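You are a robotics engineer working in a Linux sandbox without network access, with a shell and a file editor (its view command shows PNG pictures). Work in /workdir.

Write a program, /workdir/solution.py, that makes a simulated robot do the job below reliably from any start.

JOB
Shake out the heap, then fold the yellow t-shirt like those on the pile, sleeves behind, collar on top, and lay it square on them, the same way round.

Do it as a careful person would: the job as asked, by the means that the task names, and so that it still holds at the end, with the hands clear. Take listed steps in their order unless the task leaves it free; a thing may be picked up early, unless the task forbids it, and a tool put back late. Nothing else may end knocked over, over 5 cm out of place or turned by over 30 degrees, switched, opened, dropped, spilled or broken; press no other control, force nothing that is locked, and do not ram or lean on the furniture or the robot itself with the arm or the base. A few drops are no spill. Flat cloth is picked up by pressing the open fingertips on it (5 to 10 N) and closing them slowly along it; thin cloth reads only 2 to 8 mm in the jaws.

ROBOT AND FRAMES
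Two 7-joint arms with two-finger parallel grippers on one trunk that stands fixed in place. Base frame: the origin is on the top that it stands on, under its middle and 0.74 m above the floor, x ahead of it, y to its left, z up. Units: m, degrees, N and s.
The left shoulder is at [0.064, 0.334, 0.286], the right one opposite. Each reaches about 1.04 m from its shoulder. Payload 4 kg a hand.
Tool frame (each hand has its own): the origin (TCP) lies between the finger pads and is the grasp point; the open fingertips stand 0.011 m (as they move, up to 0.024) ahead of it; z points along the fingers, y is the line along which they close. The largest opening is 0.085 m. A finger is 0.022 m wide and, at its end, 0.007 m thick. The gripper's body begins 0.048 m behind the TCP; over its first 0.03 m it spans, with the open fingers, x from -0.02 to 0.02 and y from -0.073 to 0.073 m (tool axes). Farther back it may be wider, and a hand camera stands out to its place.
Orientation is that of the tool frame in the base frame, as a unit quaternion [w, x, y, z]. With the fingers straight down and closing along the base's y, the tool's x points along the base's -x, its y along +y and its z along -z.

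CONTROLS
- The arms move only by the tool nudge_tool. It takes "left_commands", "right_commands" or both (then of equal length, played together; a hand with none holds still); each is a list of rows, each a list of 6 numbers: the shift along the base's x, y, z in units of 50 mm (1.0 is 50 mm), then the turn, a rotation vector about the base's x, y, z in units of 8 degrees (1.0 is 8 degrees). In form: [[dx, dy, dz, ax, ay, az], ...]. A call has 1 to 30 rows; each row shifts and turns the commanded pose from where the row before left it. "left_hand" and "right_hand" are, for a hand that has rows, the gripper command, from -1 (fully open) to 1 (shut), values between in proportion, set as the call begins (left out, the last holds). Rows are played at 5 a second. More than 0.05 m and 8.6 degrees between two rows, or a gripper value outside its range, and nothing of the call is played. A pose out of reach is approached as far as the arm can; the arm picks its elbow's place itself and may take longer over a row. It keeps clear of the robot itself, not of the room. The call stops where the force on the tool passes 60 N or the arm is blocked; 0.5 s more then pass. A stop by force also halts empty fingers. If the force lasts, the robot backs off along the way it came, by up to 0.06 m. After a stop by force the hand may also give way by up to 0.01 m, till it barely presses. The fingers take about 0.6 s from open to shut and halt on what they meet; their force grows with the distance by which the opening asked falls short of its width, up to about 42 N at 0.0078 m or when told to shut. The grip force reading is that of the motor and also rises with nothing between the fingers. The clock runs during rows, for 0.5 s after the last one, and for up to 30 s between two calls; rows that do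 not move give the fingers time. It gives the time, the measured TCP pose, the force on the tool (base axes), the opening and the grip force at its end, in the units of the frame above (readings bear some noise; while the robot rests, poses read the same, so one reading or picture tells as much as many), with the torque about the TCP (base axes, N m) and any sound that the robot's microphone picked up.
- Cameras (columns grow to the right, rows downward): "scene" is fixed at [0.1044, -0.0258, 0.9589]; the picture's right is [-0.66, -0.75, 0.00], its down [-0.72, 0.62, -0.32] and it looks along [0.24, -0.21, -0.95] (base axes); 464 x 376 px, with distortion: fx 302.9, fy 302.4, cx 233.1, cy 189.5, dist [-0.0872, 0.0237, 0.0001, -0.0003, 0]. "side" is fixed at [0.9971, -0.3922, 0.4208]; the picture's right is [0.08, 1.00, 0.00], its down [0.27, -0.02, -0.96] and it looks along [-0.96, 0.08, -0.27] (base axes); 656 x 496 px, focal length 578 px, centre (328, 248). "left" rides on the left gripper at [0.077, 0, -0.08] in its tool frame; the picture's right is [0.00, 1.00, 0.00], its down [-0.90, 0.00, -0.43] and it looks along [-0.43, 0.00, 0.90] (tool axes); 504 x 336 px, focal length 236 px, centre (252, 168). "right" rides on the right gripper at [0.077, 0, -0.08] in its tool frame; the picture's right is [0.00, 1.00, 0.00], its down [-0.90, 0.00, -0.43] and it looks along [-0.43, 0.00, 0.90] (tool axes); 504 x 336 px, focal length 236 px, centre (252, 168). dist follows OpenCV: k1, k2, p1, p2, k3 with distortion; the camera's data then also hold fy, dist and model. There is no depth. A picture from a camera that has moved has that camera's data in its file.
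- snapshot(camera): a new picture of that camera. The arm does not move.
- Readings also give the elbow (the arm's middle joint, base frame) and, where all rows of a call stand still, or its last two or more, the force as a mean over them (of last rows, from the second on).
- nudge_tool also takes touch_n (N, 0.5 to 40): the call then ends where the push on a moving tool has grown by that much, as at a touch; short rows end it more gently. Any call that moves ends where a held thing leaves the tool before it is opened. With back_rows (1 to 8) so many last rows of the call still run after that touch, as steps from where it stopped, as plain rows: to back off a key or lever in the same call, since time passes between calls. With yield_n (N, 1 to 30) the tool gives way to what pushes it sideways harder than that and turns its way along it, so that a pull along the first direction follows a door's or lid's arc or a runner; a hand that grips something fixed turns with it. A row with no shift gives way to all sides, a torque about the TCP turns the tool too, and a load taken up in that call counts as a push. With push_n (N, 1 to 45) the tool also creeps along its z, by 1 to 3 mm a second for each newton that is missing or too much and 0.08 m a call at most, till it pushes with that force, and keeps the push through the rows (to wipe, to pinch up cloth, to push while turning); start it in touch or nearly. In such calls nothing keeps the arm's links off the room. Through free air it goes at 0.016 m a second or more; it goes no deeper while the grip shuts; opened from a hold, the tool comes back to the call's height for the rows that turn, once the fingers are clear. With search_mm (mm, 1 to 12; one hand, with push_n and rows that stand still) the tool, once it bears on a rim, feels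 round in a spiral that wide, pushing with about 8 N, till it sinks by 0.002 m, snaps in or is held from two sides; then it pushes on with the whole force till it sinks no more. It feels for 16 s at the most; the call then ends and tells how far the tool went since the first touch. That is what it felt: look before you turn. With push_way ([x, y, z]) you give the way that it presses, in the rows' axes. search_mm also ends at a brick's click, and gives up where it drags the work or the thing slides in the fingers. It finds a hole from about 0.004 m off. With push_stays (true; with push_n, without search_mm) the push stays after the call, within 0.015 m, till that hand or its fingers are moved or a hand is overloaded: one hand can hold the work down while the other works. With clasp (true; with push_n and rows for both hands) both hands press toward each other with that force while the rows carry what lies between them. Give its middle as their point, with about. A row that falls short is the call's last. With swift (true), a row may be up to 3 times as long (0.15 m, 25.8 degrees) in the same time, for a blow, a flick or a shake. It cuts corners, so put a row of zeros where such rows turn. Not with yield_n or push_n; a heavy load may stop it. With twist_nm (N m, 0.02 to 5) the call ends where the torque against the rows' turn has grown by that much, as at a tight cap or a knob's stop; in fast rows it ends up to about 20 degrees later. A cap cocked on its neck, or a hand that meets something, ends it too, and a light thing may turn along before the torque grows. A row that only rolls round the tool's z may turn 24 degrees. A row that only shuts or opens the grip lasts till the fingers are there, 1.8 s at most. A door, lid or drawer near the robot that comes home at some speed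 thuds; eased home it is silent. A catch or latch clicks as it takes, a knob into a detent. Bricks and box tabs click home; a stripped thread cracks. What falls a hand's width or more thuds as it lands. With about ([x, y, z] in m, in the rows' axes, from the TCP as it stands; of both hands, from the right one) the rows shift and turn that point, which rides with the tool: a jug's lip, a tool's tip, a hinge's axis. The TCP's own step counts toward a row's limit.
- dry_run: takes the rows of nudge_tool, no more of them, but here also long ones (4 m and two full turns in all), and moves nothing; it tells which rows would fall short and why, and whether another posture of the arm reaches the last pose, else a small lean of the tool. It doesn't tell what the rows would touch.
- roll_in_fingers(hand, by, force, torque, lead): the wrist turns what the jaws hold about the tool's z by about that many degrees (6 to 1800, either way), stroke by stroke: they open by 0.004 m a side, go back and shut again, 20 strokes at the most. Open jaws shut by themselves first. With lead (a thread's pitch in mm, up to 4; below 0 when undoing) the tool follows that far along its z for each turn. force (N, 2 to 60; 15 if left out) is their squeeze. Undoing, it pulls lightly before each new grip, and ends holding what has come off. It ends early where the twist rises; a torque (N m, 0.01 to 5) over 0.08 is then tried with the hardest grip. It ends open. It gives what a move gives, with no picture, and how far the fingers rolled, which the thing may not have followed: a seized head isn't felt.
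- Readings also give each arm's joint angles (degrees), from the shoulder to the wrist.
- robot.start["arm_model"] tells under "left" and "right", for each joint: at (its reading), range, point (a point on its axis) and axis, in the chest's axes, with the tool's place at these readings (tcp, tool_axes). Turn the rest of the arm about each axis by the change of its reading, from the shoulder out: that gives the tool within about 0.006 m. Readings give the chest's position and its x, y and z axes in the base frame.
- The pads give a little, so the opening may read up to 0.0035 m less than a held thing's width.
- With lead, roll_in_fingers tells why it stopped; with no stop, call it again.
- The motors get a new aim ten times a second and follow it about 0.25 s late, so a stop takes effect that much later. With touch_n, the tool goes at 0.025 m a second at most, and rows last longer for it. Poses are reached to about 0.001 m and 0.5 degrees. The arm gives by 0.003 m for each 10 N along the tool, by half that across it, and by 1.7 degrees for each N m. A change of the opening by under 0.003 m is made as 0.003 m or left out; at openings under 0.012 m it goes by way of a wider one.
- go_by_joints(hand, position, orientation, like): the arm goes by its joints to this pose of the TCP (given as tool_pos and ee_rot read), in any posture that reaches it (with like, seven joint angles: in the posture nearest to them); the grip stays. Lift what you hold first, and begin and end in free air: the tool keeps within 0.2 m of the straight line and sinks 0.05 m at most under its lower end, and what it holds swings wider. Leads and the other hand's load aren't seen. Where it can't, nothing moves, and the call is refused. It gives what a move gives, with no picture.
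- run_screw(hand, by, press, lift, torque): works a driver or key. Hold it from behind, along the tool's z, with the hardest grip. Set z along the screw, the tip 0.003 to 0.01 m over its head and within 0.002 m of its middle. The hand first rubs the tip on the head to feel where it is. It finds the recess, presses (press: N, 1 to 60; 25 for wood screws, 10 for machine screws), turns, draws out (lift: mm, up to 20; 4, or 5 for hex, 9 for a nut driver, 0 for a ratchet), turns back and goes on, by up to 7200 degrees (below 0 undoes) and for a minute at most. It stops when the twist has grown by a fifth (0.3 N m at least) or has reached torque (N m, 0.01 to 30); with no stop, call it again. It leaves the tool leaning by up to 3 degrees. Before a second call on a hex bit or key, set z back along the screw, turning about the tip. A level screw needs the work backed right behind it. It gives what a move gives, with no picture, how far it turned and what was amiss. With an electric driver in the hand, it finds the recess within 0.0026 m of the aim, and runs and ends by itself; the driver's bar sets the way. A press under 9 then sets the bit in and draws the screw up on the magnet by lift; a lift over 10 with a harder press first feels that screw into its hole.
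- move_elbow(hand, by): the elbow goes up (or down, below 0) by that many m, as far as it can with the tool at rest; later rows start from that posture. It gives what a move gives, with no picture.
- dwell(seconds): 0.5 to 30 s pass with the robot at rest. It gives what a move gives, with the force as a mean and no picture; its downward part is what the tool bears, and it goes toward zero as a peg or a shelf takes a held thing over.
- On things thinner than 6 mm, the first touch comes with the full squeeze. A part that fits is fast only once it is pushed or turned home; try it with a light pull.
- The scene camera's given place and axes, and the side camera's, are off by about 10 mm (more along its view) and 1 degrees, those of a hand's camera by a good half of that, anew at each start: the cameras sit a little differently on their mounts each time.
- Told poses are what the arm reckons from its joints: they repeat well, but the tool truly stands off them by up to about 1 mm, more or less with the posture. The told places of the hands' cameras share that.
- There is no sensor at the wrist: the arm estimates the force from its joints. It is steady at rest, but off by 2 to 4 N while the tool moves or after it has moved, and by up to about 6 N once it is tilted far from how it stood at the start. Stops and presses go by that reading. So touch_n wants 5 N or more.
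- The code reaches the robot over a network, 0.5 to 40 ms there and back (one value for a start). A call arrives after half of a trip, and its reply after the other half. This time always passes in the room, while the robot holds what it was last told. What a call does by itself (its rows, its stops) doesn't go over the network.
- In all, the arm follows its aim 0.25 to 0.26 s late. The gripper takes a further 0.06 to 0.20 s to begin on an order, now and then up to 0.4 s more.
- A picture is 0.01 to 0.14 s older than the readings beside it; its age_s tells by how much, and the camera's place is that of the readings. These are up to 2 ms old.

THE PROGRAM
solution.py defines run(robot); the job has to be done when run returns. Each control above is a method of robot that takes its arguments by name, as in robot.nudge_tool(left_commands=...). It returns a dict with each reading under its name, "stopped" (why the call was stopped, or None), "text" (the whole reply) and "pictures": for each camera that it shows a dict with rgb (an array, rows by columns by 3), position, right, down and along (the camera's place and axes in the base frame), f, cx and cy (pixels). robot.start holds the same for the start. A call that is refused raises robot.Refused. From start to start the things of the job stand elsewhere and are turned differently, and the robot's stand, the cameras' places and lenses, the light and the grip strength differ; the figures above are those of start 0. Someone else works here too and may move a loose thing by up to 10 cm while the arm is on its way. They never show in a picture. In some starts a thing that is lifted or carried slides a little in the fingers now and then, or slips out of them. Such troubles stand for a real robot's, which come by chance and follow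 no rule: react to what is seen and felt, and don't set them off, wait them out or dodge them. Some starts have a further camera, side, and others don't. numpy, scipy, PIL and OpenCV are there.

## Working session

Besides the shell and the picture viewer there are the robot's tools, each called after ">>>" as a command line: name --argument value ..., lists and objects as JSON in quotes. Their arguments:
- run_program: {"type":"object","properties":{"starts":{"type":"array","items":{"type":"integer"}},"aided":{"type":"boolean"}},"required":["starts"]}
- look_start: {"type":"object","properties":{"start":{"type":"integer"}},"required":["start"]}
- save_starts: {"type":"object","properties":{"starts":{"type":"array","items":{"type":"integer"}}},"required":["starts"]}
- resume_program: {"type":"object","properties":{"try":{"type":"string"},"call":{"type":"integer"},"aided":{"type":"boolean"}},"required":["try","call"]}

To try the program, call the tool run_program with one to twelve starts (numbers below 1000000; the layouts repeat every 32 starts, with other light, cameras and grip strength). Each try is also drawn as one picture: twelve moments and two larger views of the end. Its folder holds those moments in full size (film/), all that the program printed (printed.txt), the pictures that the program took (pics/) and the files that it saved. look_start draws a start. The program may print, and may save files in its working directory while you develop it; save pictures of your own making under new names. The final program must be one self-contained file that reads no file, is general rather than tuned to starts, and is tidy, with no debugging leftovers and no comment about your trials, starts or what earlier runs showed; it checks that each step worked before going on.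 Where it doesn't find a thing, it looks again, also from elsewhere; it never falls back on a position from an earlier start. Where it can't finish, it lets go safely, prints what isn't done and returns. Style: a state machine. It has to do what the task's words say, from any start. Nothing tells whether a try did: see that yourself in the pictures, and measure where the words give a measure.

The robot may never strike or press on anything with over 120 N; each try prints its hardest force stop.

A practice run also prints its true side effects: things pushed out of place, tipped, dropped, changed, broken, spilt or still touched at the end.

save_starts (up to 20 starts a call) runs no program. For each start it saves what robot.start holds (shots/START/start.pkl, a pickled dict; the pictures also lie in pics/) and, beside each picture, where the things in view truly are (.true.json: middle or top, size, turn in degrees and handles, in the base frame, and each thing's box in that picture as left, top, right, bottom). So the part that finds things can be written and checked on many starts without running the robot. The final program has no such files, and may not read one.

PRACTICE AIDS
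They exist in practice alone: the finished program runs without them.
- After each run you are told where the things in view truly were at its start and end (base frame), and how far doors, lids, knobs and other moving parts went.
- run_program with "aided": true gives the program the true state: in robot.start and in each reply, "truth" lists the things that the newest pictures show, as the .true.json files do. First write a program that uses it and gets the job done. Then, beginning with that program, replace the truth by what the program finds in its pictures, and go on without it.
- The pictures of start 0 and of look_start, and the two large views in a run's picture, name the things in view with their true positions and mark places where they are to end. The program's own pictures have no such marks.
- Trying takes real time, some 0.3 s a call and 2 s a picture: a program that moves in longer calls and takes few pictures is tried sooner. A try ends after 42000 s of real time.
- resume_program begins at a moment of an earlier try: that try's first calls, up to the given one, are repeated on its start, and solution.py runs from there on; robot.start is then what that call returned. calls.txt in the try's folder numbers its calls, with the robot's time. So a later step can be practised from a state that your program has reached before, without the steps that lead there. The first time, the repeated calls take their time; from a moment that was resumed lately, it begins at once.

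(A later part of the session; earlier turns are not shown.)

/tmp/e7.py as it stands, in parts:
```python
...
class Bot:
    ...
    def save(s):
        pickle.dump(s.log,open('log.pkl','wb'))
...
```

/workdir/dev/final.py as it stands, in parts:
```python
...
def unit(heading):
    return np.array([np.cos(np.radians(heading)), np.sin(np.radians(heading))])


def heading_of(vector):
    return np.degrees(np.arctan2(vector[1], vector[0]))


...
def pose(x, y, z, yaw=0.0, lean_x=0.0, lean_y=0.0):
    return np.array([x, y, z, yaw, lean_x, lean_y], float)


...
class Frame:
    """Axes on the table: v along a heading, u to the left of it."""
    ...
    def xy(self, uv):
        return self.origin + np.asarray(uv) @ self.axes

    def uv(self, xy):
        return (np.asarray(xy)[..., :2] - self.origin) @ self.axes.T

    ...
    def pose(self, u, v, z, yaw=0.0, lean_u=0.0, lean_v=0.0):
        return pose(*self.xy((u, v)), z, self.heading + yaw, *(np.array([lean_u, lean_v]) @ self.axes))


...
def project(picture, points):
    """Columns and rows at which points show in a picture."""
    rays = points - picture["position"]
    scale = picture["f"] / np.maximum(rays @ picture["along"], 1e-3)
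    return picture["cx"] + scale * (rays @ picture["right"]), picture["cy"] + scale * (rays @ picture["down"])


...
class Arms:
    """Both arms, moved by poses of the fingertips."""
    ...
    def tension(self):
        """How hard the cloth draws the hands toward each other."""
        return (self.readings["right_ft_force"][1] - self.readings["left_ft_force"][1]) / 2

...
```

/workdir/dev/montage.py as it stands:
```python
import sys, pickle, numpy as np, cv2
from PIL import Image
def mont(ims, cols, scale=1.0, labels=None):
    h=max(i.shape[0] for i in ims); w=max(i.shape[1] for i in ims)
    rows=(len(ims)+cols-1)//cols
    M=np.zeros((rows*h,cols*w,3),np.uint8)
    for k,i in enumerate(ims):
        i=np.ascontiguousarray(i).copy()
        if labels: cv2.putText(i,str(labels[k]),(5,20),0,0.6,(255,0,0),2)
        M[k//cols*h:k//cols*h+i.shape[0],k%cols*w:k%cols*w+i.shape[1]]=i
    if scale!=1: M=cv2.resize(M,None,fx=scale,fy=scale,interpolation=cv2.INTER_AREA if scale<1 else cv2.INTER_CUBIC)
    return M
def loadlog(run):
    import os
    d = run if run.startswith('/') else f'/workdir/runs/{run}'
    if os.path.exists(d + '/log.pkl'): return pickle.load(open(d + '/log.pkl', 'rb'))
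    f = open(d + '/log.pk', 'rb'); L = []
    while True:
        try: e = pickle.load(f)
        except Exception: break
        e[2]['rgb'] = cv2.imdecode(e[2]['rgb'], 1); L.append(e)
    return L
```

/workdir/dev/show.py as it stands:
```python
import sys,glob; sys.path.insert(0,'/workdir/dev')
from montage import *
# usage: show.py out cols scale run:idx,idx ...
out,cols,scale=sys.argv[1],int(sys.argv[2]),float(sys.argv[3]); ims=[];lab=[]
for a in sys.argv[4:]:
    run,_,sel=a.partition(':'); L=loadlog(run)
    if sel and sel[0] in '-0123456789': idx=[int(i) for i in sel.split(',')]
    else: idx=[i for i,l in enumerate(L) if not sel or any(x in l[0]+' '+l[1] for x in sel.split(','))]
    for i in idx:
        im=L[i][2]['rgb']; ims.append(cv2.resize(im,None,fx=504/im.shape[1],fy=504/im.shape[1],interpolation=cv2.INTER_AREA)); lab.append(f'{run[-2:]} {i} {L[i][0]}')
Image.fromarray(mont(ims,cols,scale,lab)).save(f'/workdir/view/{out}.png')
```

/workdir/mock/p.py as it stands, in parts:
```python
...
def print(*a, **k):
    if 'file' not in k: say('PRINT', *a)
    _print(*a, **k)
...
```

View /workdir/view/a.png

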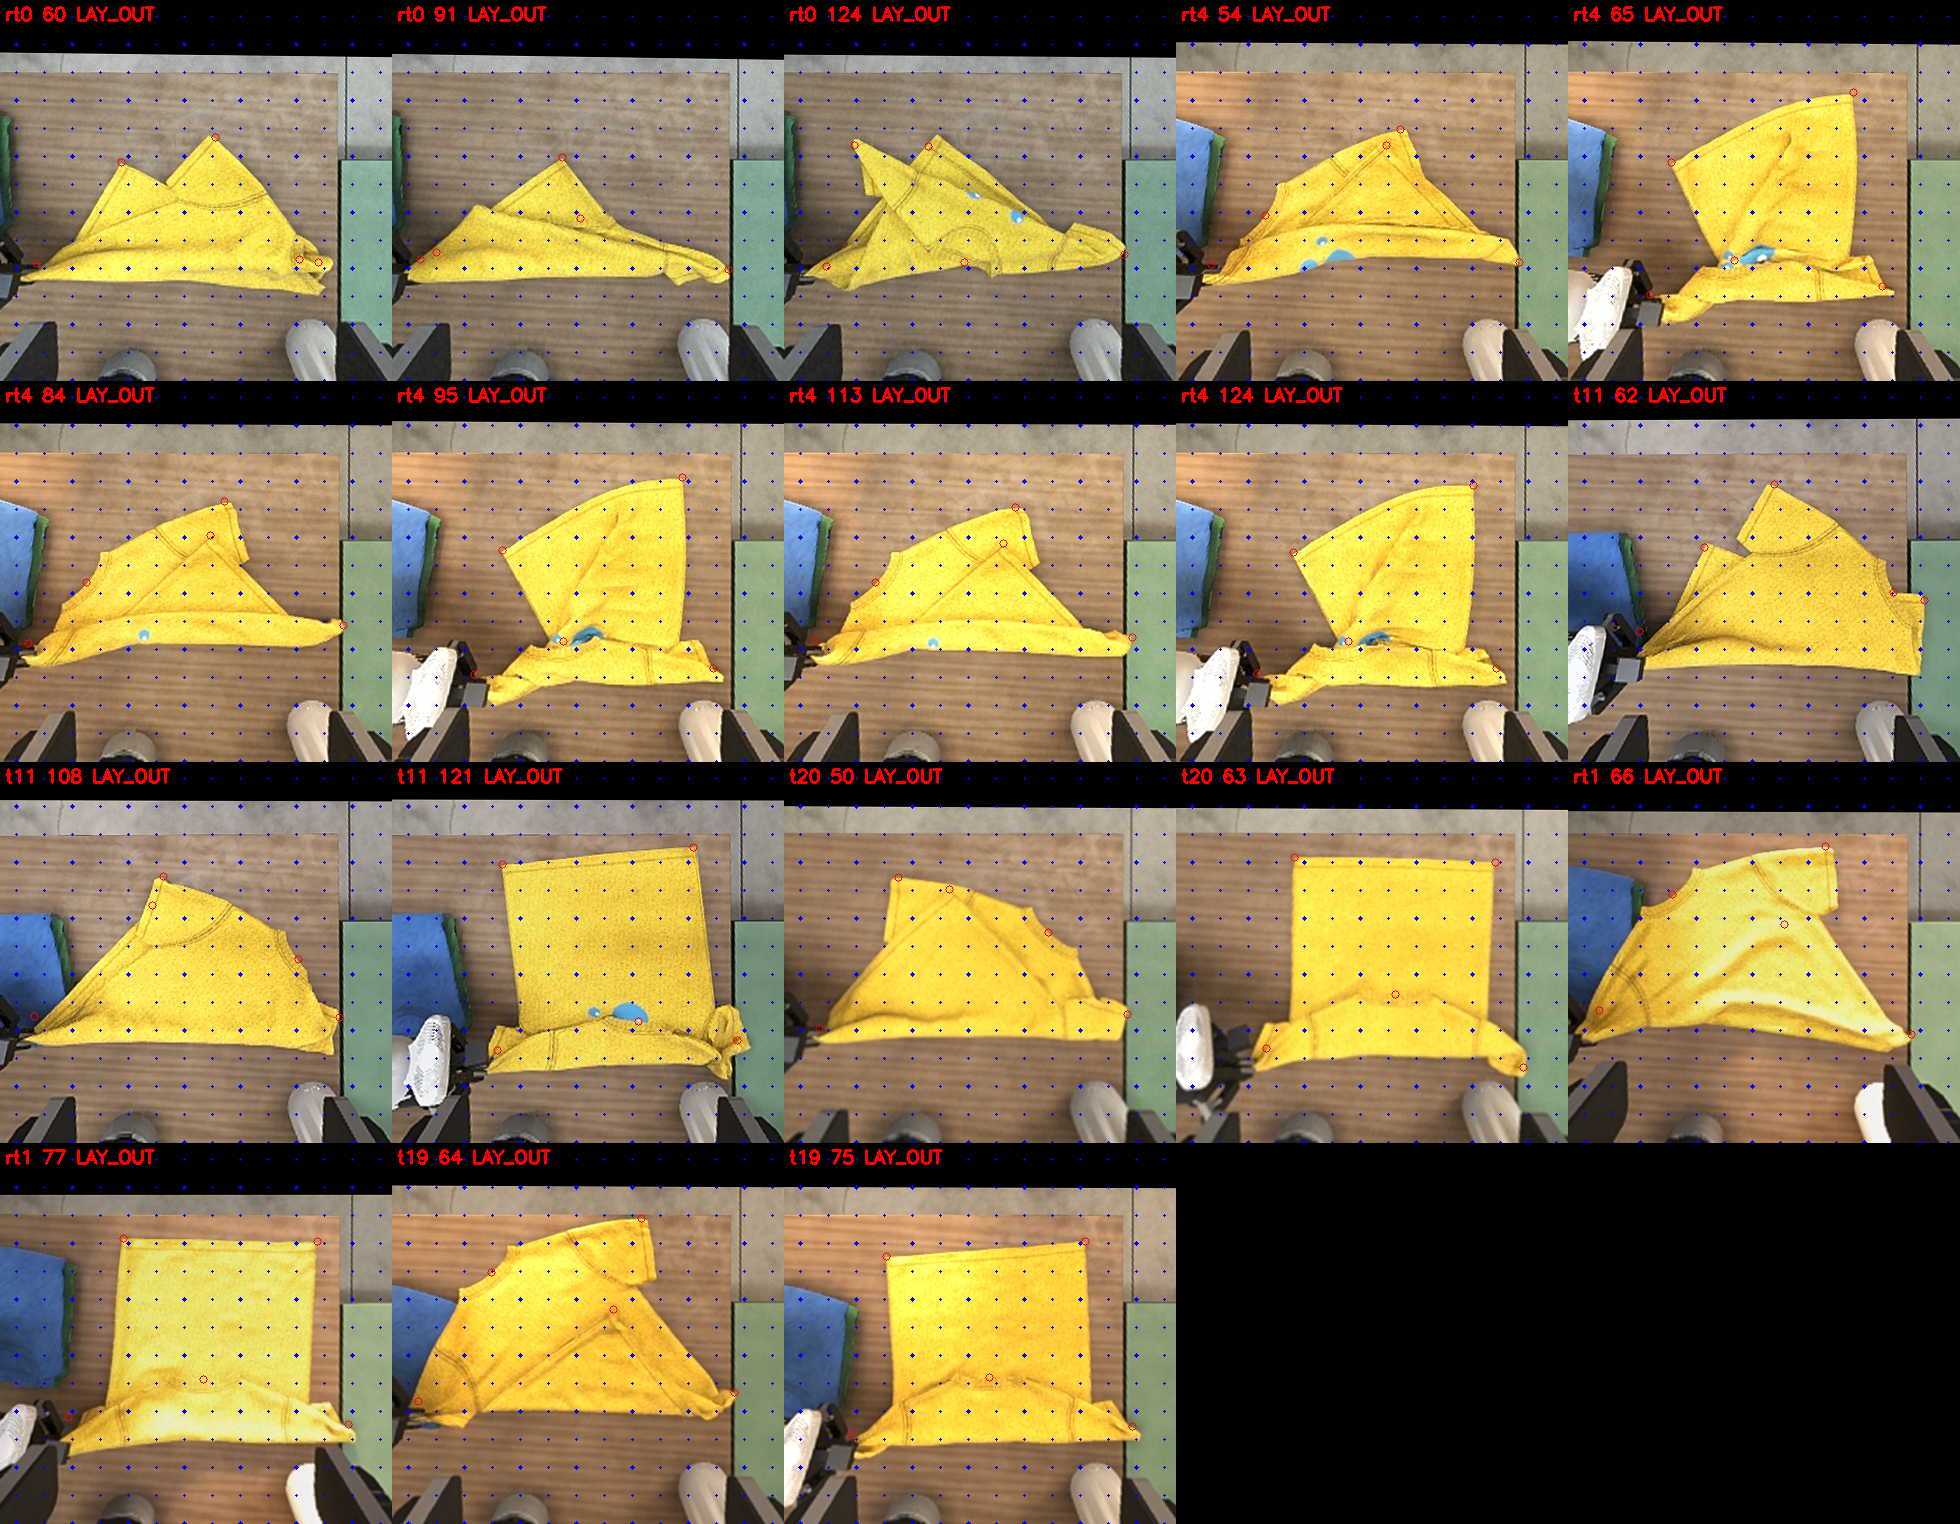

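```bash
cd /workdir; python3 - <<'E'
import sys; sys.path.insert(0,'dev')
from montage import *
L=loadlog('016_start0')
ims=[];lab=[]
for i,l in enumerate(L):
    if l[1]=='side' and l[0].startswith(('PICK','REGRASP','LAY','RECOVER')):
        im=l[2]['rgb'][:, 300:656]; ims.append(cv2.resize(im,None,fx=0.5,fy=0.5,interpolation=cv2.INTER_AREA)); lab.append(f'{i} {l[0][:3]}')
print(len(ims))
Image.fromarray(mont(ims,11,1,lab)).save('view/a.png')
E
grep "STATE\|truth\|lowest_tail" runs/016_start0/log.txt | awk '/STATE|lowest_tail/{if(t)print t; t=""; print; next}{t=$0}' | cut -c1-170 | sed -n 7,60p
```

```text
69
STATE REGRASP t 35.0 face_up False span None grabs 0
      truth [[0.37, -0.022, 0.467], [0.4, -0.044, 0.523], [0.487, -0.067, 0.452], [0.375, 0.059, 0.348]] [0.464, -0.08, 0.397] 0.09 0.647
   > lowest_tail [ 0.451 -0.048  0.347]
      truth [[0.422, -0.002, 0.339], [0.452, -0.102, 0.238], [0.373, 0.015, 0.477], [0.437, -0.069, 0.594]] [0.436, -0.098, 0.705] 0.08 0.711
STATE REGRASP t 48.1 face_up False span None grabs 1
      truth [[0.383, 0.032, 0.442], [0.473, 0.009, 0.341], [0.366, 0.041, 0.579], [0.431, 0.007, 0.701]] [0.434, -0.024, 0.813] 0.08 0.82
   > lowest_tail [0.466 0.02  0.345]
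      truth [[0.358, 0.081, 0.488], [0.439, 0.138, 0.648], [0.421, 0.032, 0.338], [0.47, 0.098, 0.191]] [0.404, 0.039, 0.249] 0.12 0.702
STATE REGRASP t 59.4 face_up False span None grabs 2
      truth [[0.364, -0.024, 0.581], [0.44, 0.005, 0.759], [0.403, -0.042, 0.44], [0.481, 0.075, 0.298]] [0.421, -0.012, 0.346] 0.12 0.812
   > lowest_tail [0.417 0.044 0.299]
      truth [[0.529, -0.019, 0.284], [0.542, 0.166, 0.456], [0.491, -0.165, 0.316], [0.541, -0.33, 0.459]] [0.514, -0.326, 0.524] 0.22 0.528
STATE LAY_OUT t 73.0 face_up False span 0.48159930978945736 grabs 3
      truth [[0.39, 0.013, 0.009], [0.21, 0.164, 0.05], [0.435, -0.154, 0.005], [0.211, -0.338, 0.012]] [0.217, -0.305, 0.053] 0.43 0.103
STATE RECOVER t 83.2 face_up False span 0.48159930978945736 grabs 3
      truth [[0.403, 0.064, 0.394], [0.442, 0.115, 0.57], [0.503, 0.034, 0.25], [0.423, 0.083, 0.123]] [0.434, 0.162, 0.156] 0.09 0.635
STATE REGRASP t 95.2 face_up False span 0.48159930978945736 grabs 1
      truth [[0.398, -0.018, 0.576], [0.442, 0.005, 0.739], [0.492, -0.079, 0.421], [0.435, -0.042, 0.294]] [0.45, 0.041, 0.322] 0.08 0.792
   > lowest_tail [ 0.447 -0.044  0.294]
      truth [[0.436, 0.012, 0.39], [0.386, 0.021, 0.205], [0.419, -0.009, 0.229], [0.444, -0.172, 0.654]] [0.442, -0.157, 0.447] 0.15 0.702
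STATE REGRASP t 107.9 face_up False span 0.48159930978945736 grabs 2
      truth [[0.442, 0.067, 0.472], [0.41, -0.003, 0.291], [0.44, 0.016, 0.319], [0.445, -0.031, 0.763]] [0.457, -0.057, 0.565] 0.1 0.811
   > lowest_tail [0.416 0.009 0.293]
      truth [[0.524, -0.073, 0.247], [0.53, 0.178, 0.479], [0.529, 0.15, 0.504], [0.533, -0.382, 0.485]] [0.562, -0.114, 0.383] 0.2 0.525
STATE LAY_OUT t 121.0 face_up False span 0.4871795874430682 grabs 3
      truth [[0.398, -0.074, 0.002], [0.217, 0.179, 0.072], [0.23, 0.15, 0.092], [0.199, -0.37, 0.007]] [0.29, -0.107, 0.008] 0.31 0.11
STATE RECOVER t 131.5 face_up False span 0.4871795874430682 grabs 3
      truth [[0.518, 0.16, 0.337], [0.435, 0.136, 0.585], [0.441, 0.129, 0.621], [0.476, 0.016, 0.131]] [0.507, 0.109, 0.378] 0.09 0.641
STATE REGRASP t 138.3 face_up False span 0.4871795874430682 grabs 1
      truth [[0.425, 0.072, 0.5], [0.436, 0.026, 0.74], [0.442, 0.036, 0.776], [0.466, -0.056, 0.291]] [0.492, 0.041, 0.537] 0.09 0.798
   > lowest_tail [ 0.471 -0.05   0.289]
      truth [[0.426, -0.015, 0.394], [0.512, 0.248, 0.583], [0.436, 0.011, 0.253], [0.439, -0.175, 0.657]] [0.439, -0.166, 0.478] 0.22 0.707
STATE REGRASP t 153.5 face_up False span 0.4871795874430682 grabs 2
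      truth [[0.417, 0.001, 0.46], [0.443, -0.042, 0.285], [0.476, 0.079, 0.34], [0.44, -0.03, 0.766]] [0.39, -0.019, 0.591] 0.11 0.816
   > lowest_tail [ 0.439 -0.044  0.291]
      truth [[0.534, 0.002, 0.458], [0.526, 0.156, 0.466], [0.535, 0.105, 0.328], [0.531, -0.379, 0.489]] [0.493, -0.097, 0.442] 0.24 0.52
STATE LAY_OUT t 173.6 face_up False span 0.48824818011684706 grabs 3
      truth [[0.419, -0.028, 0.005], [0.205, 0.154, 0.066], [0.421, 0.104, 0.014], [0.225, -0.378, 0.001]] [0.212, -0.093, 0.019] 0.43 0.094
STATE RECOVER t 185.6 face_up False span 0.48824818011684706 grabs 3
```

View /workdir/view/a.png

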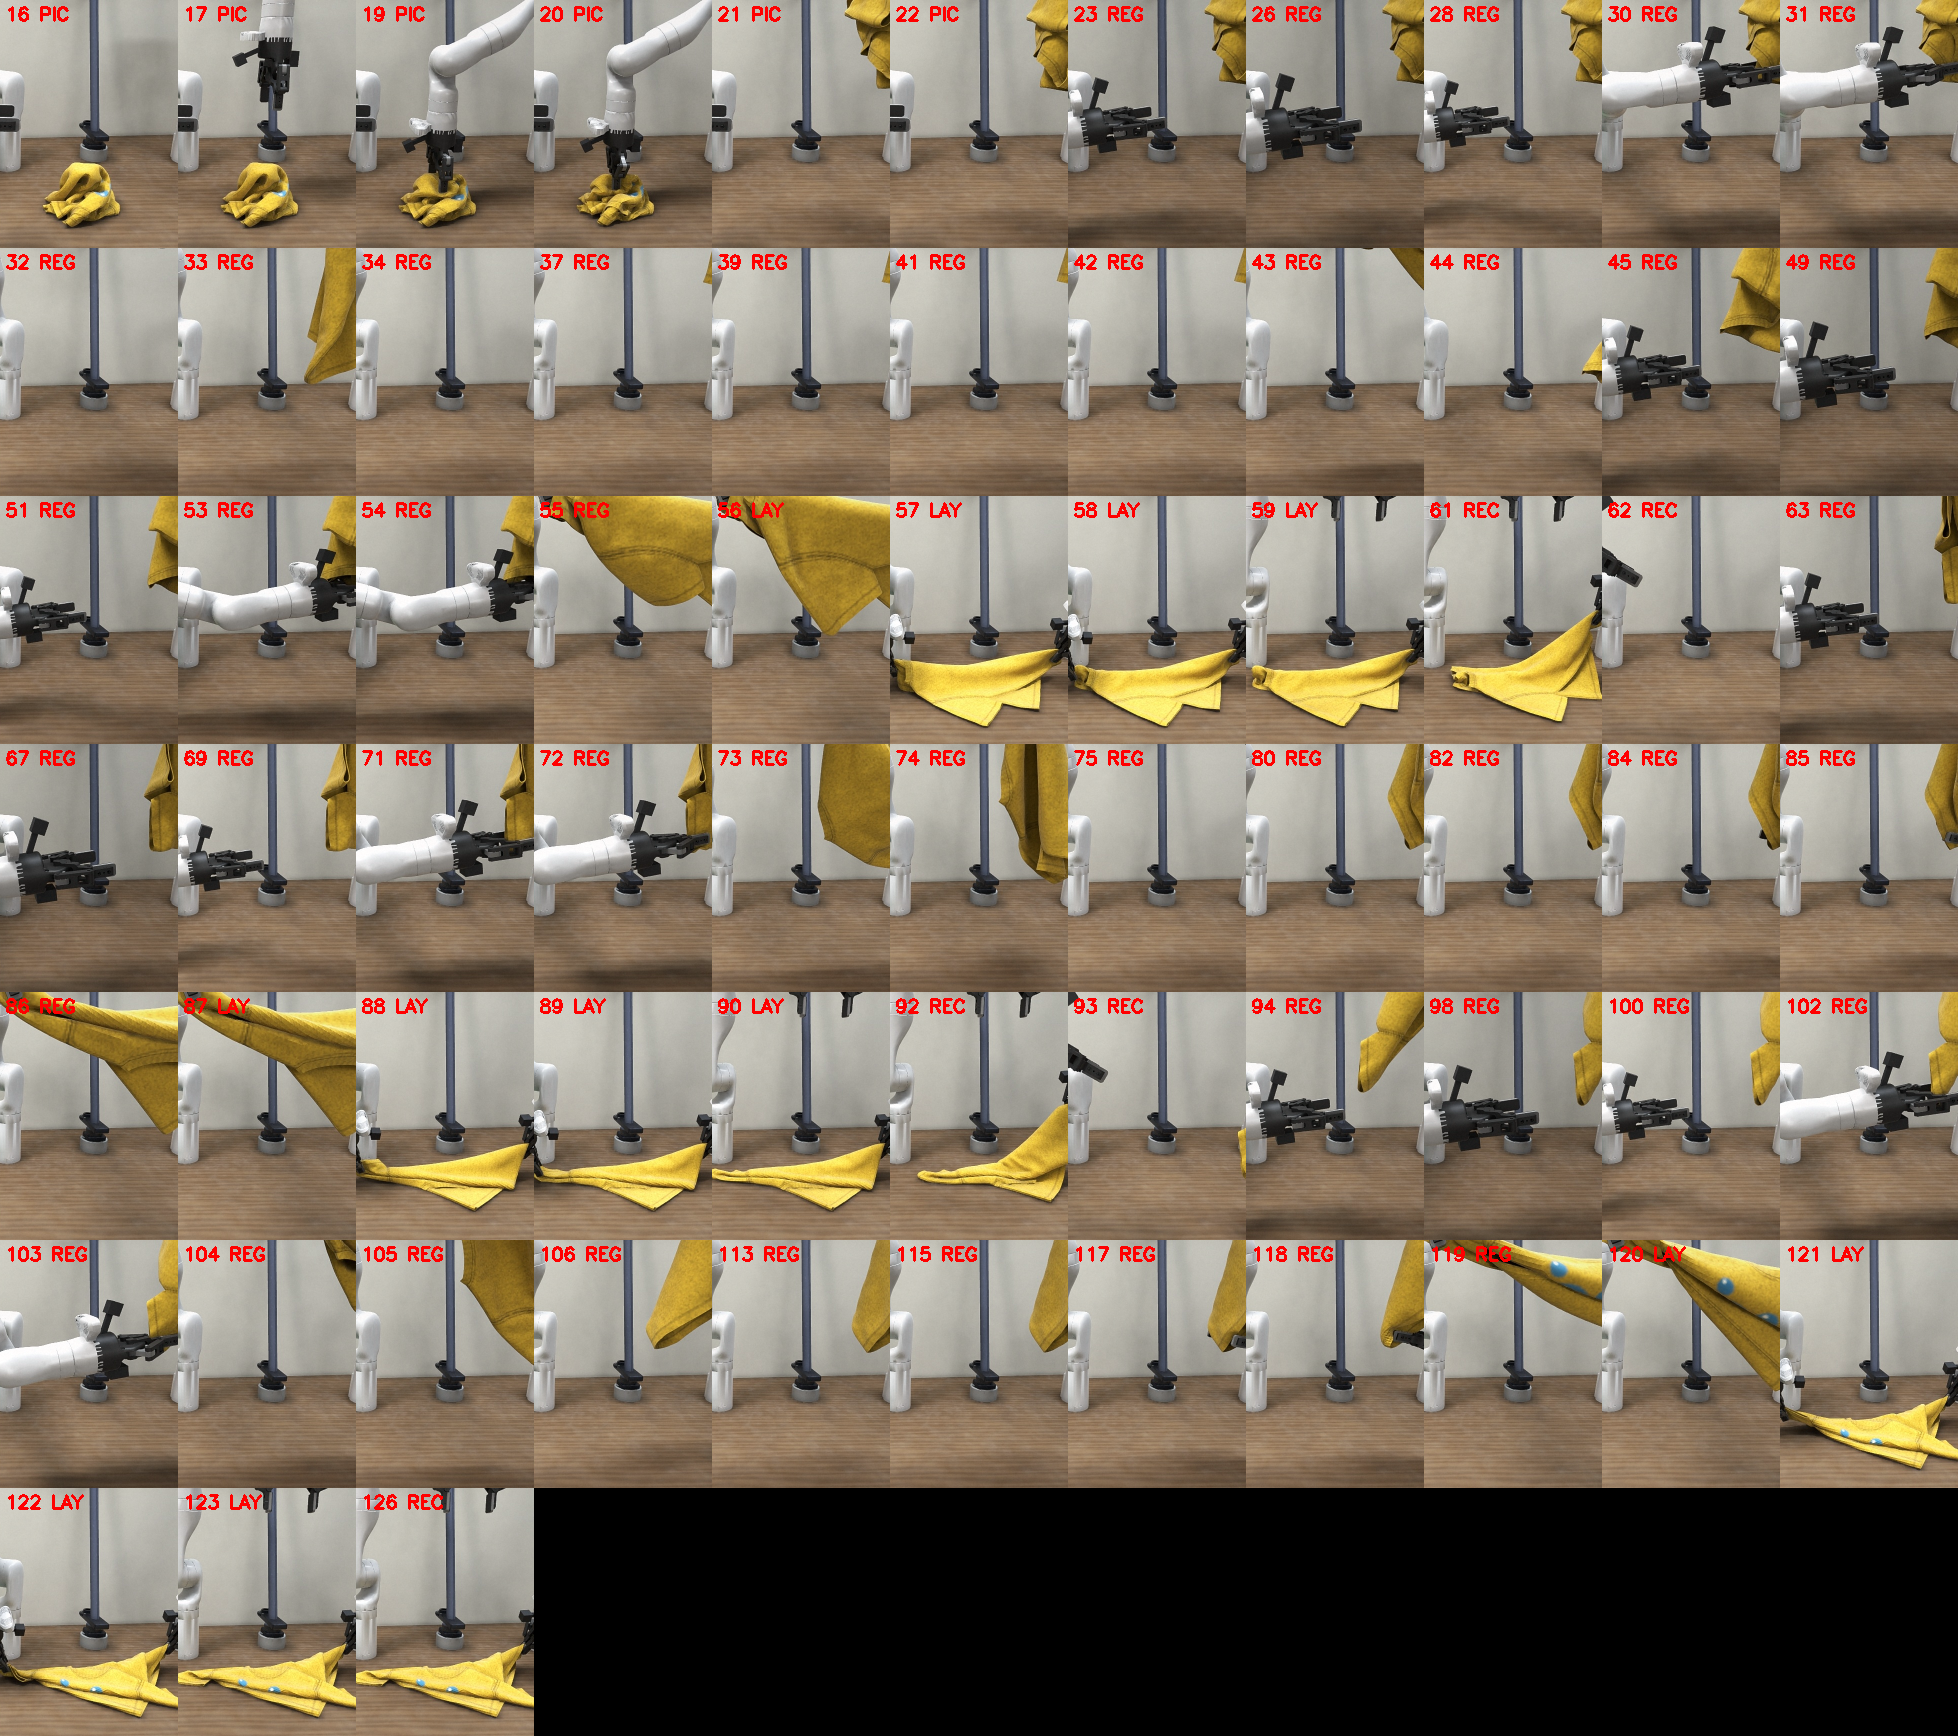

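```bash
cd /workdir; cat > dev/grabs.py <<'E'
import sys,glob,os; sys.path.insert(0,'/workdir/dev')
from montage import *
import final as F
names=['hem0','hem1','tip0','tip1','neck']
for run in sys.argv[1:]:
    L=loadlog(run); last=None; out=[]
    for i,l in enumerate(L):
        if l[0] not in('REGRASPw',) : continue
        r=l[4]; t=[t for t in l[3] or [] if 'own_corners' in t]
        op={h:r[h+'_opening'] for h in F.HANDS}
        both=all(o<0.02 for o in op.values())
        if both and last is not None and not last[0] : pend=[h for h in F.HANDS if last[1][h]>0.02]; k=0
        if both and last is not None and last[0] and t and pend:
            P=np.array(t[0]['own_corners']+[t[0]['neck']]); a=F.Arms(type('R',(),{'start':r})); h=pend[0]
            d=np.linalg.norm(P-a.pose(h)[:3],axis=1); o=np.argsort(d)[:2]
            print(run,i,h,'open %.1f'%(op[h]*1000),' '.join(f'{names[j]} {d[j]*1000:.0f}' for j in o),'next',L[i+1][0],'F',round(a.tension(),1)); pend=[]
        last=both,op
E
python3 dev/grabs.py 014_start{0,1,2,3,10,19} 016_start{0,1,19,11,20,4}
```

```text
014_start0 19 right open 3.7 tip0 39 neck 47 next REGRASPw F -2.4
014_start0 32 left open 2.8 hem1 29 tip1 226 next REGRASPw F -1.5
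014_start0 56 right open 3.7 tip1 38 neck 215 next LAY_OUTw F 0.0
014_start1 21 right open 3.2 hem1 41 hem0 45 next REGRASPw F 0.0
014_start1 32 left open 3.6 tip0 38 neck 98 next REGRASPw F -0.2
014_start1 43 right open 3.6 hem0 43 hem1 294 next LAY_OUTw F 0.9
014_start2 23 right open 3.6 tip1 40 hem0 43 next REGRASPw F -1.1
014_start2 34 left open 6.1 tip0 31 neck 101 next LAY_OUTw F -0.1
014_start3 21 right open 2.8 hem0 40 hem1 53 next REGRASPw F -0.8
014_start3 33 left open 4.0 tip0 47 neck 91 next REGRASPw F -0.8
014_start3 46 right open 3.2 hem0 34 hem1 239 next LAY_OUTw F 0.2
014_start3 76 right open 4.0 hem0 52 tip1 221 next LAY_OUTw F 0.2
014_start10 19 right open 3.1 hem0 24 tip1 37 next REGRASPw F -1.7
014_start10 30 left open 2.5 tip0 35 hem1 117 next REGRASPw F -1.9
014_start10 44 right open 2.5 hem0 50 tip1 177 next LAY_OUTw F 0.2
014_start19 21 right open 3.2 hem0 36 hem1 38 next REGRASPw F -1.5
014_start19 34 left open 3.2 tip0 35 neck 77 next REGRASPw F -0.8
014_start19 45 right open 3.6 hem0 19 tip1 166 next LAY_OUTw F 0.0
014_start19 65 right open 3.6 hem0 34 tip1 69 next REGRASPw F -1.8
014_start19 77 left open 4.0 tip0 36 neck 203 next LAY_OUTw F 0.3
016_start0 32 right open 5.3 tip0 46 neck 54 next REGRASPw F -0.8
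016_start0 43 left open 2.5 hem1 30 tip0 198 next REGRASPw F -1.5
016_start0 55 right open 2.8 tip1 18 neck 63 next LAY_OUTw F 0.5
016_start0 73 right open 2.5 tip1 40 hem0 194 next REGRASPw F -1.7
016_start0 86 left open 2.5 tip0 36 hem1 38 next LAY_OUTw F 0.3
016_start0 104 right open 2.5 tip1 38 neck 198 next REGRASPw F -1.1
016_start0 119 left open 1.9 hem1 20 hem0 142 next LAY_OUTw F 0.7
016_start1 34 right open 3.2 hem0 42 hem1 43 next REGRASPw F 0.3
016_start1 48 left open 2.0 tip0 56 neck 174 next REGRASPw F 0.4
016_start1 61 right open 4.3 hem0 37 hem1 296 next LAY_OUTw F 0.4
016_start19 32 right open 2.4 hem0 31 hem1 40 next REGRASPw F -1.5
016_start19 45 left open 2.4 tip0 34 neck 240 next REGRASPw F -1.4
016_start19 59 right open 3.6 hem0 31 hem1 225 next LAY_OUTw F 0.1
016_start11 32 right open 4.9 tip0 36 neck 39 next REGRASPw F -1.4
016_start11 43 left open 2.9 hem1 41 tip0 193 next REGRASPw F -0.3
016_start11 57 right open 3.5 neck 99 tip1 109 next LAY_OUTw F -0.1
016_start11 88 right open 4.1 tip1 64 neck 121 next REGRASPw F -0.4
016_start11 103 left open 3.2 hem1 35 hem0 305 next LAY_OUTw F 1.4
016_start20 32 right open 2.5 tip1 34 hem1 82 next REGRASPw F 1.3
016_start20 45 left open 2.5 hem1 37 tip0 306 next LAY_OUTw F 0.6
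016_start4 34 right open 2.9 hem0 39 hem1 63 next REGRASPw F 1.7
016_start4 49 left open 3.6 tip0 35 neck 139 next LAY_OUTw F -0.2
016_start4 79 right open 3.2 hem0 39 hem1 276 next LAY_OUTw F 0.3
016_start4 108 right open 3.2 hem0 44 hem1 257 next LAY_OUTw F 0.1
```

```bash
cd /workdir; awk '/STATE TAKE_TIPS/{n++} n==1' runs/016_start11/log.txt | head -24 | cut -c1-130; python3 - <<'E'
import sys; sys.path.insert(0,'dev')
from montage import *
L=loadlog('016_start11'); print([(i,l[0],l[1]) for i,l in enumerate(L) if 62<=i<=70])
E
python3 dev/show.py a 4 1 016_start11:62,64,65,66,67,68,69,71
```

```text
STATE TAKE_TIPS t 97.8 face_up False span 0.4407859254628105 grabs 3
108 TAKE_TIPS nudge 1 left_hand=0.29 t 99.0 real 3110 stop None
      l [0.215, 0.07, 0.06] [-90, -22, -20] 0.0304 [0.0, 0.8, 1.1] [-8, 43, -50, 130, 5, 26, 49] e [0.34, 0.38, 0.6]
      r [0.38, -0.13, 0.445] [0, 5, 0] 0.0847 [0.5, 0.0, 1.1] [38, 6, 4, 70, 3, 99, -34] e [0.1, -0.31, 0.7]
109 snap side w idx 63
      truth [[0.383, -0.015, 0.002], [0.238, 0.105, 0.079], [0.495, -0.138, 0.007], [0.288, -0.406, 0.006]] [0.302, -0.352, 0.009]
   > corner (array([ 0.494, -0.129]), 'near', array([ 0.494, -0.133]), 12)
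   > corner (array([ 0.165, -0.395]), 'near', array([ 0.099, -0.391]), -106)
110 TAKE_TIPS nudge 8 left_hand=0.11 right_hand=0.11 t 101.4 real 3167 stop None
      l [0.481, -0.132, 0.079] [-78, 0, 0] 0.0383 [-1.6, -0.7, -0.5] [36, 57, -28, 59, 24, 70, 17] e [0.35, 0.13, 0.52]
      r [0.167, -0.361, 0.08] [-16, -26, 8] 0.0383 [-0.7, -0.6, 0.4] [4, 24, 27, 139, -10, 47, 16] e [0.23, -0.32, 0.67]
111 snap side w idx 64
      truth [[0.377, 0.042, 0.01], [0.487, -0.111, 0.125], [0.484, -0.067, 0.006], [0.284, -0.331, 0.006]] [0.293, -0.28, 0.01] 0.
112 snap left  idx 65
      truth [[0.377, 0.043, 0.01], [0.487, -0.111, 0.124], [0.484, -0.067, 0.006], [0.283, -0.331, 0.006]] [0.293, -0.28, 0.01] 0.
      pile [0.296, 0.205, 0.031] 7.0
113 snap right  idx 66
      truth [[0.377, 0.043, 0.01], [0.487, -0.111, 0.124], [0.484, -0.066, 0.006], [0.283, -0.331, 0.006]] [0.293, -0.28, 0.01] 0.
   > corner (array([ 0.516, -0.102]), 'near', array([ 0.494, -0.129]), 12)
   > corner (None, 'near', array([ 0.165, -0.395]), -106)
PRINT TAKE_TIPS: a corner is not where it should be.
STATE RECOVER t 101.4 face_up False span 0.4407859254628105 grabs 3
STATE SURVEY t 101.4 face_up False span 0.4407859254628105 grabs 3
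114 SURVEY nudge 7 left_hand=-1 right_hand=-1 t 104.5 real 3238 stop None
[(62, 'LAY_OUT', 'right'), (63, 'TAKE_TIPSw', 'side'), (64, 'TAKE_TIPSw', 'side'), (65, 'TAKE_TIPS', 'left'), (66, 'TAKE_TIPS', 'right'), (67, 'SURVEYw', 'side'), (68, 'SURVEY', 'right'), (69, 'PICK_UPw', 'side'), (70, 'PICK_UPw', 'side')]
```

View /workdir/view/a.png

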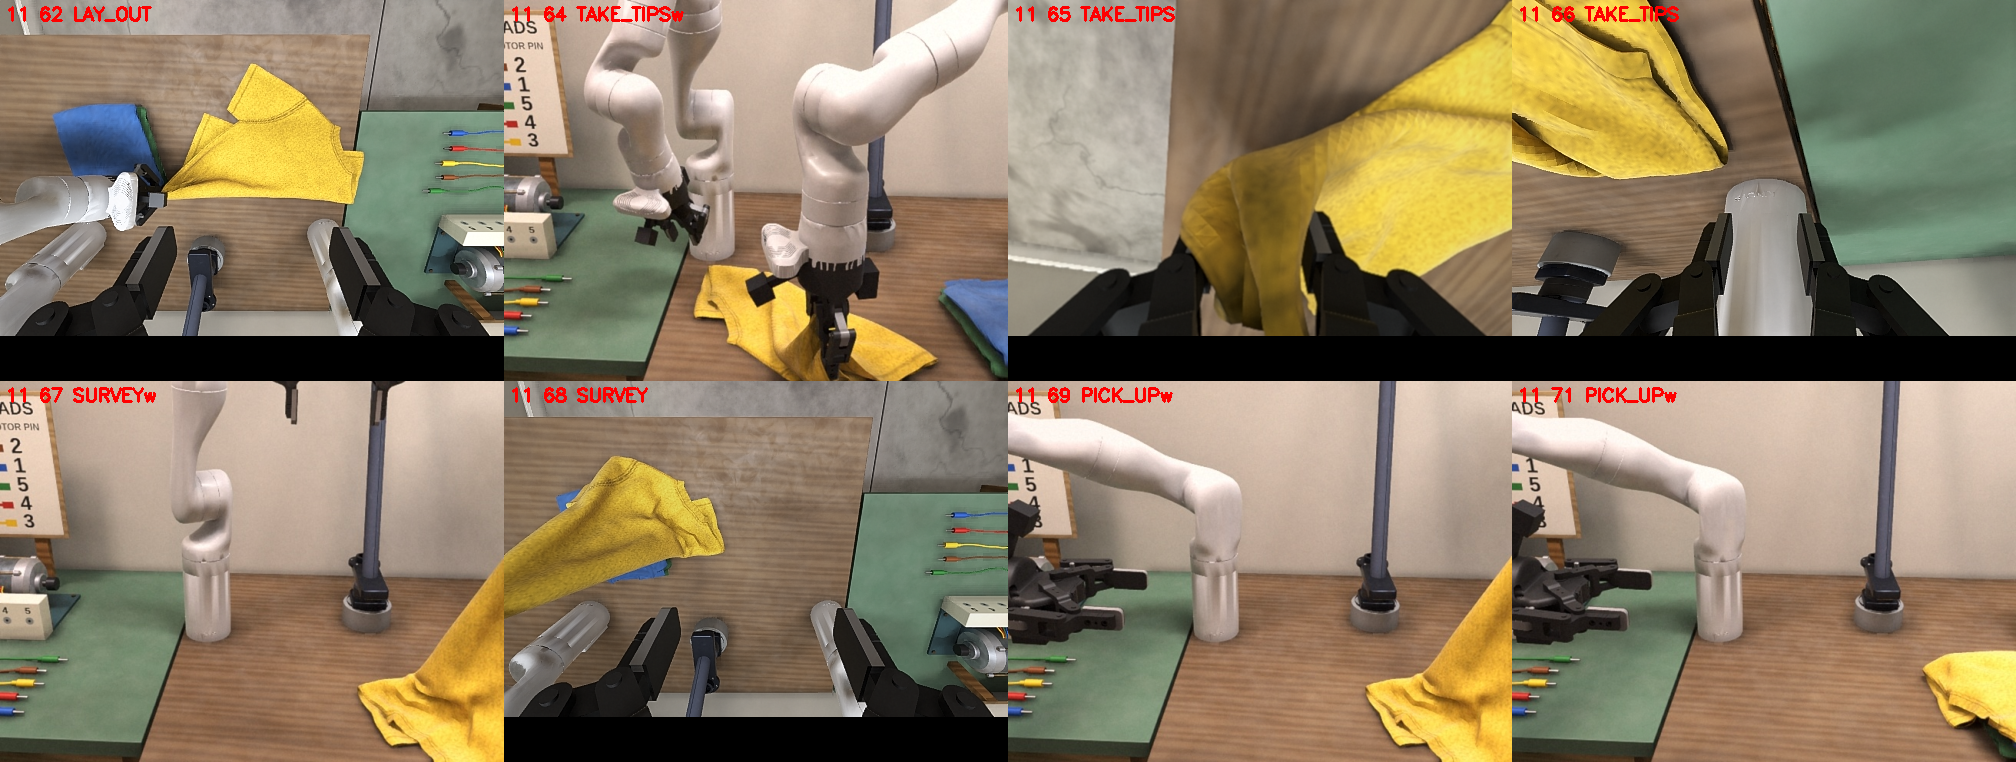

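```bash
cd /workdir; cat > dev/hemtrack.py <<'E'
import sys; sys.path.insert(0,'/workdir/dev')
from montage import *
import final as F
for run in sys.argv[1:]:
    L=loadlog(run); print(run); lastt=None; fr=None; n=0
    for i,l in enumerate(L):
        if not l[0].startswith(('FOLD_HALF','STACK')): continue
        r=l[4]; t=[t for t in l[3] or [] if 'own_corners' in t]
        if not t or r['time']==lastt: continue
        lastt=r['time']; a=F.Arms(type('R',(),{'start':r})); P=np.array(t[0]['own_corners'][:2]+[t[0]['neck']])
        l_,r_=a.pose('left'),a.pose('right')
        if fr is None: fr=F.Frame((l_[:2]+r_[:2])/2,F.heading_of(l_[:2]-r_[:2])-90)
        q=lambda p:'%4.0f %4.0f %3.0f'%(*(fr.uv(p)*1000),p[2]*1000)
        if fr.uv(P[0])[0]<fr.uv(P[1])[0]: P[[0,1]]=P[[1,0]]
        n+=1
        if n in (1,2,3) or n>14: continue
        print(' %3d %s'%(i,l[0][:2]),'L',q(l_[:3]),'%4.1f'%(r['left_opening']*1000),'hem',q(P[0]),'| R',q(r_[:3]),'%4.1f'%(r['right_opening']*1000),'hem',q(P[1]),'| neck',q(P[2]))
E
python3 dev/hemtrack.py 014_start2 014_start10 016_start1 016_start19 016_start11 016_start20
```

```text
014_start2
  87 FO L   72    2   5  8.0 hem   68    3  12 | R  -76    0   6  2.1 hem  -86   19   6 | neck    0  439   2
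  88 FO L   80  234 132  8.0 hem   75  234 138 | R  -80  234 133  2.1 hem  -82  230 105 | neck   -0  394   2
  91 FO L   74  356  35  8.0 hem   67  359  41 | R  -83  357  37  2.1 hem  -87  336  21 | neck    1  394   2
  92 FO L   74  358  35 23.9 hem   65  362  35 | R  -84  356  35 23.9 hem  -85  338  17 | neck   -0  394   2
  93 FO L   73  394 131 23.9 hem   69  379  21 | R  -85  393 131 23.9 hem  -86  339  19 | neck    1  394   2
  94 FO L  385  214 335 84.8 hem   69  379  21 | R  -36  301 330 84.8 hem  -86  339  19 | neck    1  394   2
  97 ST L   70  369  74 42.0 hem   69  379  21 | R  -78  366  74 42.4 hem  -86  339  19 | neck    1  394   2
 101 ST L   71  370   9 42.0 hem   69  383  11 | R  -78  366   8 42.4 hem  -86  338   7 | neck    1  394   2
 105 ST L   70  370   4 42.4 hem   68  384   9 | R  -77  367   4 42.8 hem  -85  338   4 | neck    0  393   2
 109 ST L   68  371   7  7.6 hem   67  373  13 | R  -76  367   7  5.7 hem  -83  354   4 | neck   -5  392   3
 113 ST L   75  238 175  7.1 hem   73  239 180 | R  -77  236 175  4.8 hem  -84  226 163 | neck    1  253 170
014_start10
  97 FO L   69    2   9  2.5 hem   47  -20  17 | R  -71   -1   8  2.0 hem  -31  -14  14 | neck    3  446  -3
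  98 FO L   75  233 131  2.5 hem   38  221 140 | R  -75  234 133  2.0 hem  -54  213 146 | neck    1  402   2
 101 FO L   63  352  34  2.5 hem   27  346  50 | R  -85  351  35  2.0 hem  -58  345  61 | neck    1  403   2
 102 FO L   63  352  34 24.4 hem   30  347  43 | R  -85  350  34 24.1 hem  -42  369  32 | neck    1  403   2
 103 FO L   64  389 130 24.4 hem   23  364  27 | R  -86  388 130 24.1 hem  -43  371  29 | neck    1  403   2
 104 FO L  447  165 336 85.1 hem   23  364  27 | R  -17  280 331 85.1 hem  -43  371  29 | neck    1  403   2
 107 ST L   62  373  75 42.0 hem   23  364  27 | R  -86  371  74 42.3 hem  -43  371  29 | neck    1  403   2
 111 ST L   62  373   8 42.0 hem   22  367  22 | R  -86  372   8 42.3 hem  -41  371  25 | neck    1  403   2
 115 ST L   62  372   4 42.0 hem   22  367  20 | R  -86  371   5 42.3 hem  -41  371  22 | neck    1  402   2
 119 ST L   59  372   6  8.1 hem   21  379  21 | R  -85  372   6  5.9 hem  -37  381  16 | neck    0  395   6
 123 ST L   65  242 175  6.4 hem   27  231 186 | R  -86  240 177  3.9 hem  -47  225 192 | neck    2  258 172
016_start1
 114 FO L   76    3   6  2.9 hem   47  -17  15 | R  -77    0   6  1.6 hem  -45   -6  17 | neck   23  455 -15
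 115 FO L   82  232 133  2.9 hem   58  219 139 | R  -84  231 133  1.6 hem  -39  231 135 | neck   22  421   2
 118 FO L   91  367  35  2.9 hem   61  364  47 | R  -73  367  36  1.6 hem  -29  373  34 | neck   21  421   2
 119 FO L   91  367  35 23.9 hem   54  384  33 | R  -73  367  36 23.6 hem  -30  374  11 | neck   21  421   2
 120 FO L   91  404 129 23.9 hem   59  394  11 | R  -74  404 130 23.6 hem  -30  374   9 | neck   21  421   2
 121 FO L  321  191 336 85.1 hem   59  394  11 | R   -4  282 329 85.1 hem  -30  374   9 | neck   21  421   2
 124 ST L   89  386  74 42.5 hem   59  394  11 | R  -75  378  74 41.9 hem  -30  374   9 | neck   21  421   2
 128 ST L   89  387   8 42.8 hem   60  394  11 | R  -75  378   9 41.9 hem  -30  374   9 | neck   21  421   2
 132 ST L   88  387   5 42.8 hem   60  393  11 | R  -75  378   3 41.9 hem  -30  374   8 | neck   21  421   2
 136 ST L   87  387   8  7.6 hem   67  395  18 | R  -73  378   6  5.2 hem  -31  382   9 | neck   21  412   9
 140 ST L   98  257 177  6.5 hem   77  265 185 | R  -69  247 177  4.9 hem  -28  248 186 | neck   31  275 177
016_start19
 112 FO L   76    1   6  3.2 hem   49   -8  14 | R  -79    0   6  2.4 hem  -45   -9  29 | neck   -0  448 -19
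 113 FO L   85  231 132  3.2 hem   56  231 137 | R  -81  233 132  2.4 hem  -49  228 157 | neck   -3  416   2
 116 FO L   88  366  36  2.7 hem   62  372  37 | R  -76  366  36  2.4 hem  -44  371  62 | neck   -4  417   2
 117 FO L   88  366  36 24.0 hem   58  383  28 | R  -76  367  35 24.4 hem  -36  397  45 | neck   -4  417   2
 118 FO L   89  404 129 24.0 hem   62  401   7 | R  -75  404 129 24.4 hem  -34  412   6 | neck   -4  417   2
 119 FO L  312  156 336 85.3 hem   62  401   7 | R  -27  276 331 85.3 hem  -34  412   6 | neck   -4  417   2
 122 ST L   87  380  76 42.3 hem   62  401   7 | R  -77  378  74 41.6 hem  -34  412   6 | neck   -4  417   2
 126 ST L   87  381   9 42.3 hem   62  402   6 | R  -77  378   9 41.6 hem  -34  413   7 | neck   -4  417   2
 130 ST L   87  381   6 42.3 hem   62  402   5 | R  -76  377   7 42.0 hem  -34  413   7 | neck   -4  417   2
 134 ST L   85  381   8  7.6 hem   63  390   9 | R  -75  378   9  4.4 hem  -44  407  17 | neck   -6  419   2
 138 ST L   91  249 177  7.2 hem   68  255 177 | R  -75  245 177  4.4 hem  -59  274 171 | neck  133  305  59
016_start11
 158 FO L   75    2   7  2.9 hem   64  -13  11 | R  -78    2   7  1.7 hem  -38   -8  15 | neck    7  454  -9
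 159 FO L   82  232 133  2.9 hem   71  218 132 | R  -81  235 133  1.7 hem  -36  241 142 | neck    9  412   2
 162 FO L   90  364  35  2.9 hem   79  351  40 | R  -72  364  35  1.7 hem  -29  374  38 | neck    6  415   2
 163 FO L   90  363  35 23.5 hem   68  359  46 | R  -72  364  34 23.5 hem  -28  379  21 | neck    6  415   2
 164 FO L   91  401 130 24.1 hem   78  404  21 | R  -71  401 131 23.5 hem  -26  379   7 | neck    6  415   2
 165 FO L  312  162 336 85.3 hem   78  404  21 | R  -16  287 330 85.3 hem  -26  379   7 | neck    6  415   2
 168 ST L   90  382  75 42.0 hem   78  404  21 | R  -73  367  74 41.5 hem  -26  379   7 | neck    6  415   2
 172 ST L   92  379   6 42.0 hem   78  400   6 | R  -73  368   8 41.5 hem  -26  379   7 | neck    6  415   2
 176 ST L   92  380   5 42.0 hem   78  401   5 | R  -72  368   5 42.0 hem  -26  379   7 | neck    6  415   2
 180 ST L   91  380   8  7.5 hem   78  382   7 | R  -72  368   8  6.7 hem  -36  392  11 | neck    6  421   2
 184 ST L  103  250 177  7.2 hem   90  253 176 | R  -62  238 177  6.1 hem  -31  265 186 | neck   29  305 161
016_start20
 100 FO L   74    1   7  2.8 hem   43  -14  20 | R  -78    2   6  1.7 hem  -24   -7   9 | neck   19  454 -13
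 101 FO L   85  231 131  2.8 hem   54  210 133 | R  -80  235 133  1.7 hem  -33  219 126 | neck   18  419   2
 104 FO L   99  373  35  2.5 hem   62  375  43 | R  -62  374  35  1.1 hem  -14  376  26 | neck   17  421   2
 105 FO L   99  373  35 23.5 hem   62  386  32 | R  -63  374  35 24.4 hem  -18  375  14 | neck   17  421   2
 106 FO L   99  410 131 23.5 hem   66  397  17 | R  -64  412 129 24.4 hem  -18  375  14 | neck   17  421   2
 107 FO L  442  166 336 85.1 hem   66  397  17 | R  -34  284 330 85.1 hem  -18  375  14 | neck   17  421   2
 110 ST L   95  389  73 42.3 hem   66  397  17 | R  -68  378  74 42.3 hem  -18  375  14 | neck   17  421   2
 114 ST L   96  390   8 42.8 hem   67  397  15 | R  -68  378   9 42.3 hem  -18  375  10 | neck   17  421   2
 118 ST L   95  390   4 42.8 hem   67  397  16 | R  -68  378   5 42.3 hem  -18  375   8 | neck   17  421   2
 122 ST L   94  390   7  4.8 hem   74  402  14 | R  -66  378   7  6.4 hem  -17  385   8 | neck   15  428   2
 126 ST L  106  259 175  4.5 hem   88  272 180 | R  -61  248 176  2.5 hem   -9  240 169 | neck   27  303 181
```

```bash
cd /workdir; cat > dev/t6.py <<'E'
import sys; sys.path.insert(0,'/workdir/dev')
from montage import *
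import final as F
ims=[];lab=[]
for run in sys.argv[1:]:
    L=loadlog(run); i=[i for i,l in enumerate(L) if l[0]=='FOLD_RIGHT'][-1]; pic=L[i][2]
    r=L[i+2][4]; a=F.Arms(type('R',(),{'start':r})); l_,r_=a.pose('left'),a.pose('right')
    fr=F.Frame((l_[:2]+r_[:2])/2,F.heading_of(l_[:2]-r_[:2])-90); ppm=2400
    u,v=np.meshgrid(np.arange(.13,-.13,-1/ppm),np.arange(.09,-.04,-1/ppm)); P=fr.xy(np.dstack([u,v])); c,rr=F.project(pic,np.dstack([P,np.full(u.shape,0.008)]))
    im=cv2.remap(pic['rgb'],c.astype(np.float32),rr.astype(np.float32),cv2.INTER_CUBIC)
    px=lambda uv:(int((.13-uv[0])*ppm),int((.09-uv[1])*ppm))
    for p in (l_,r_):
        for s in (1,-1):
            c=p[:2]+s*0.0235*F.unit(p[3]+90); cv2.line(im,px(fr.uv(c+0.011*F.unit(p[3]))),px(fr.uv(c-0.011*F.unit(p[3]))),(255,0,0),3)
    ims.append(im); lab.append(run)
Image.fromarray(mont(ims,3,1,lab)).save('/workdir/view/a.png')
E
python3 dev/t6.py 014_start2 014_start10 016_start1 016_start19 016_start11 016_start20
```

```text
(no output)
```

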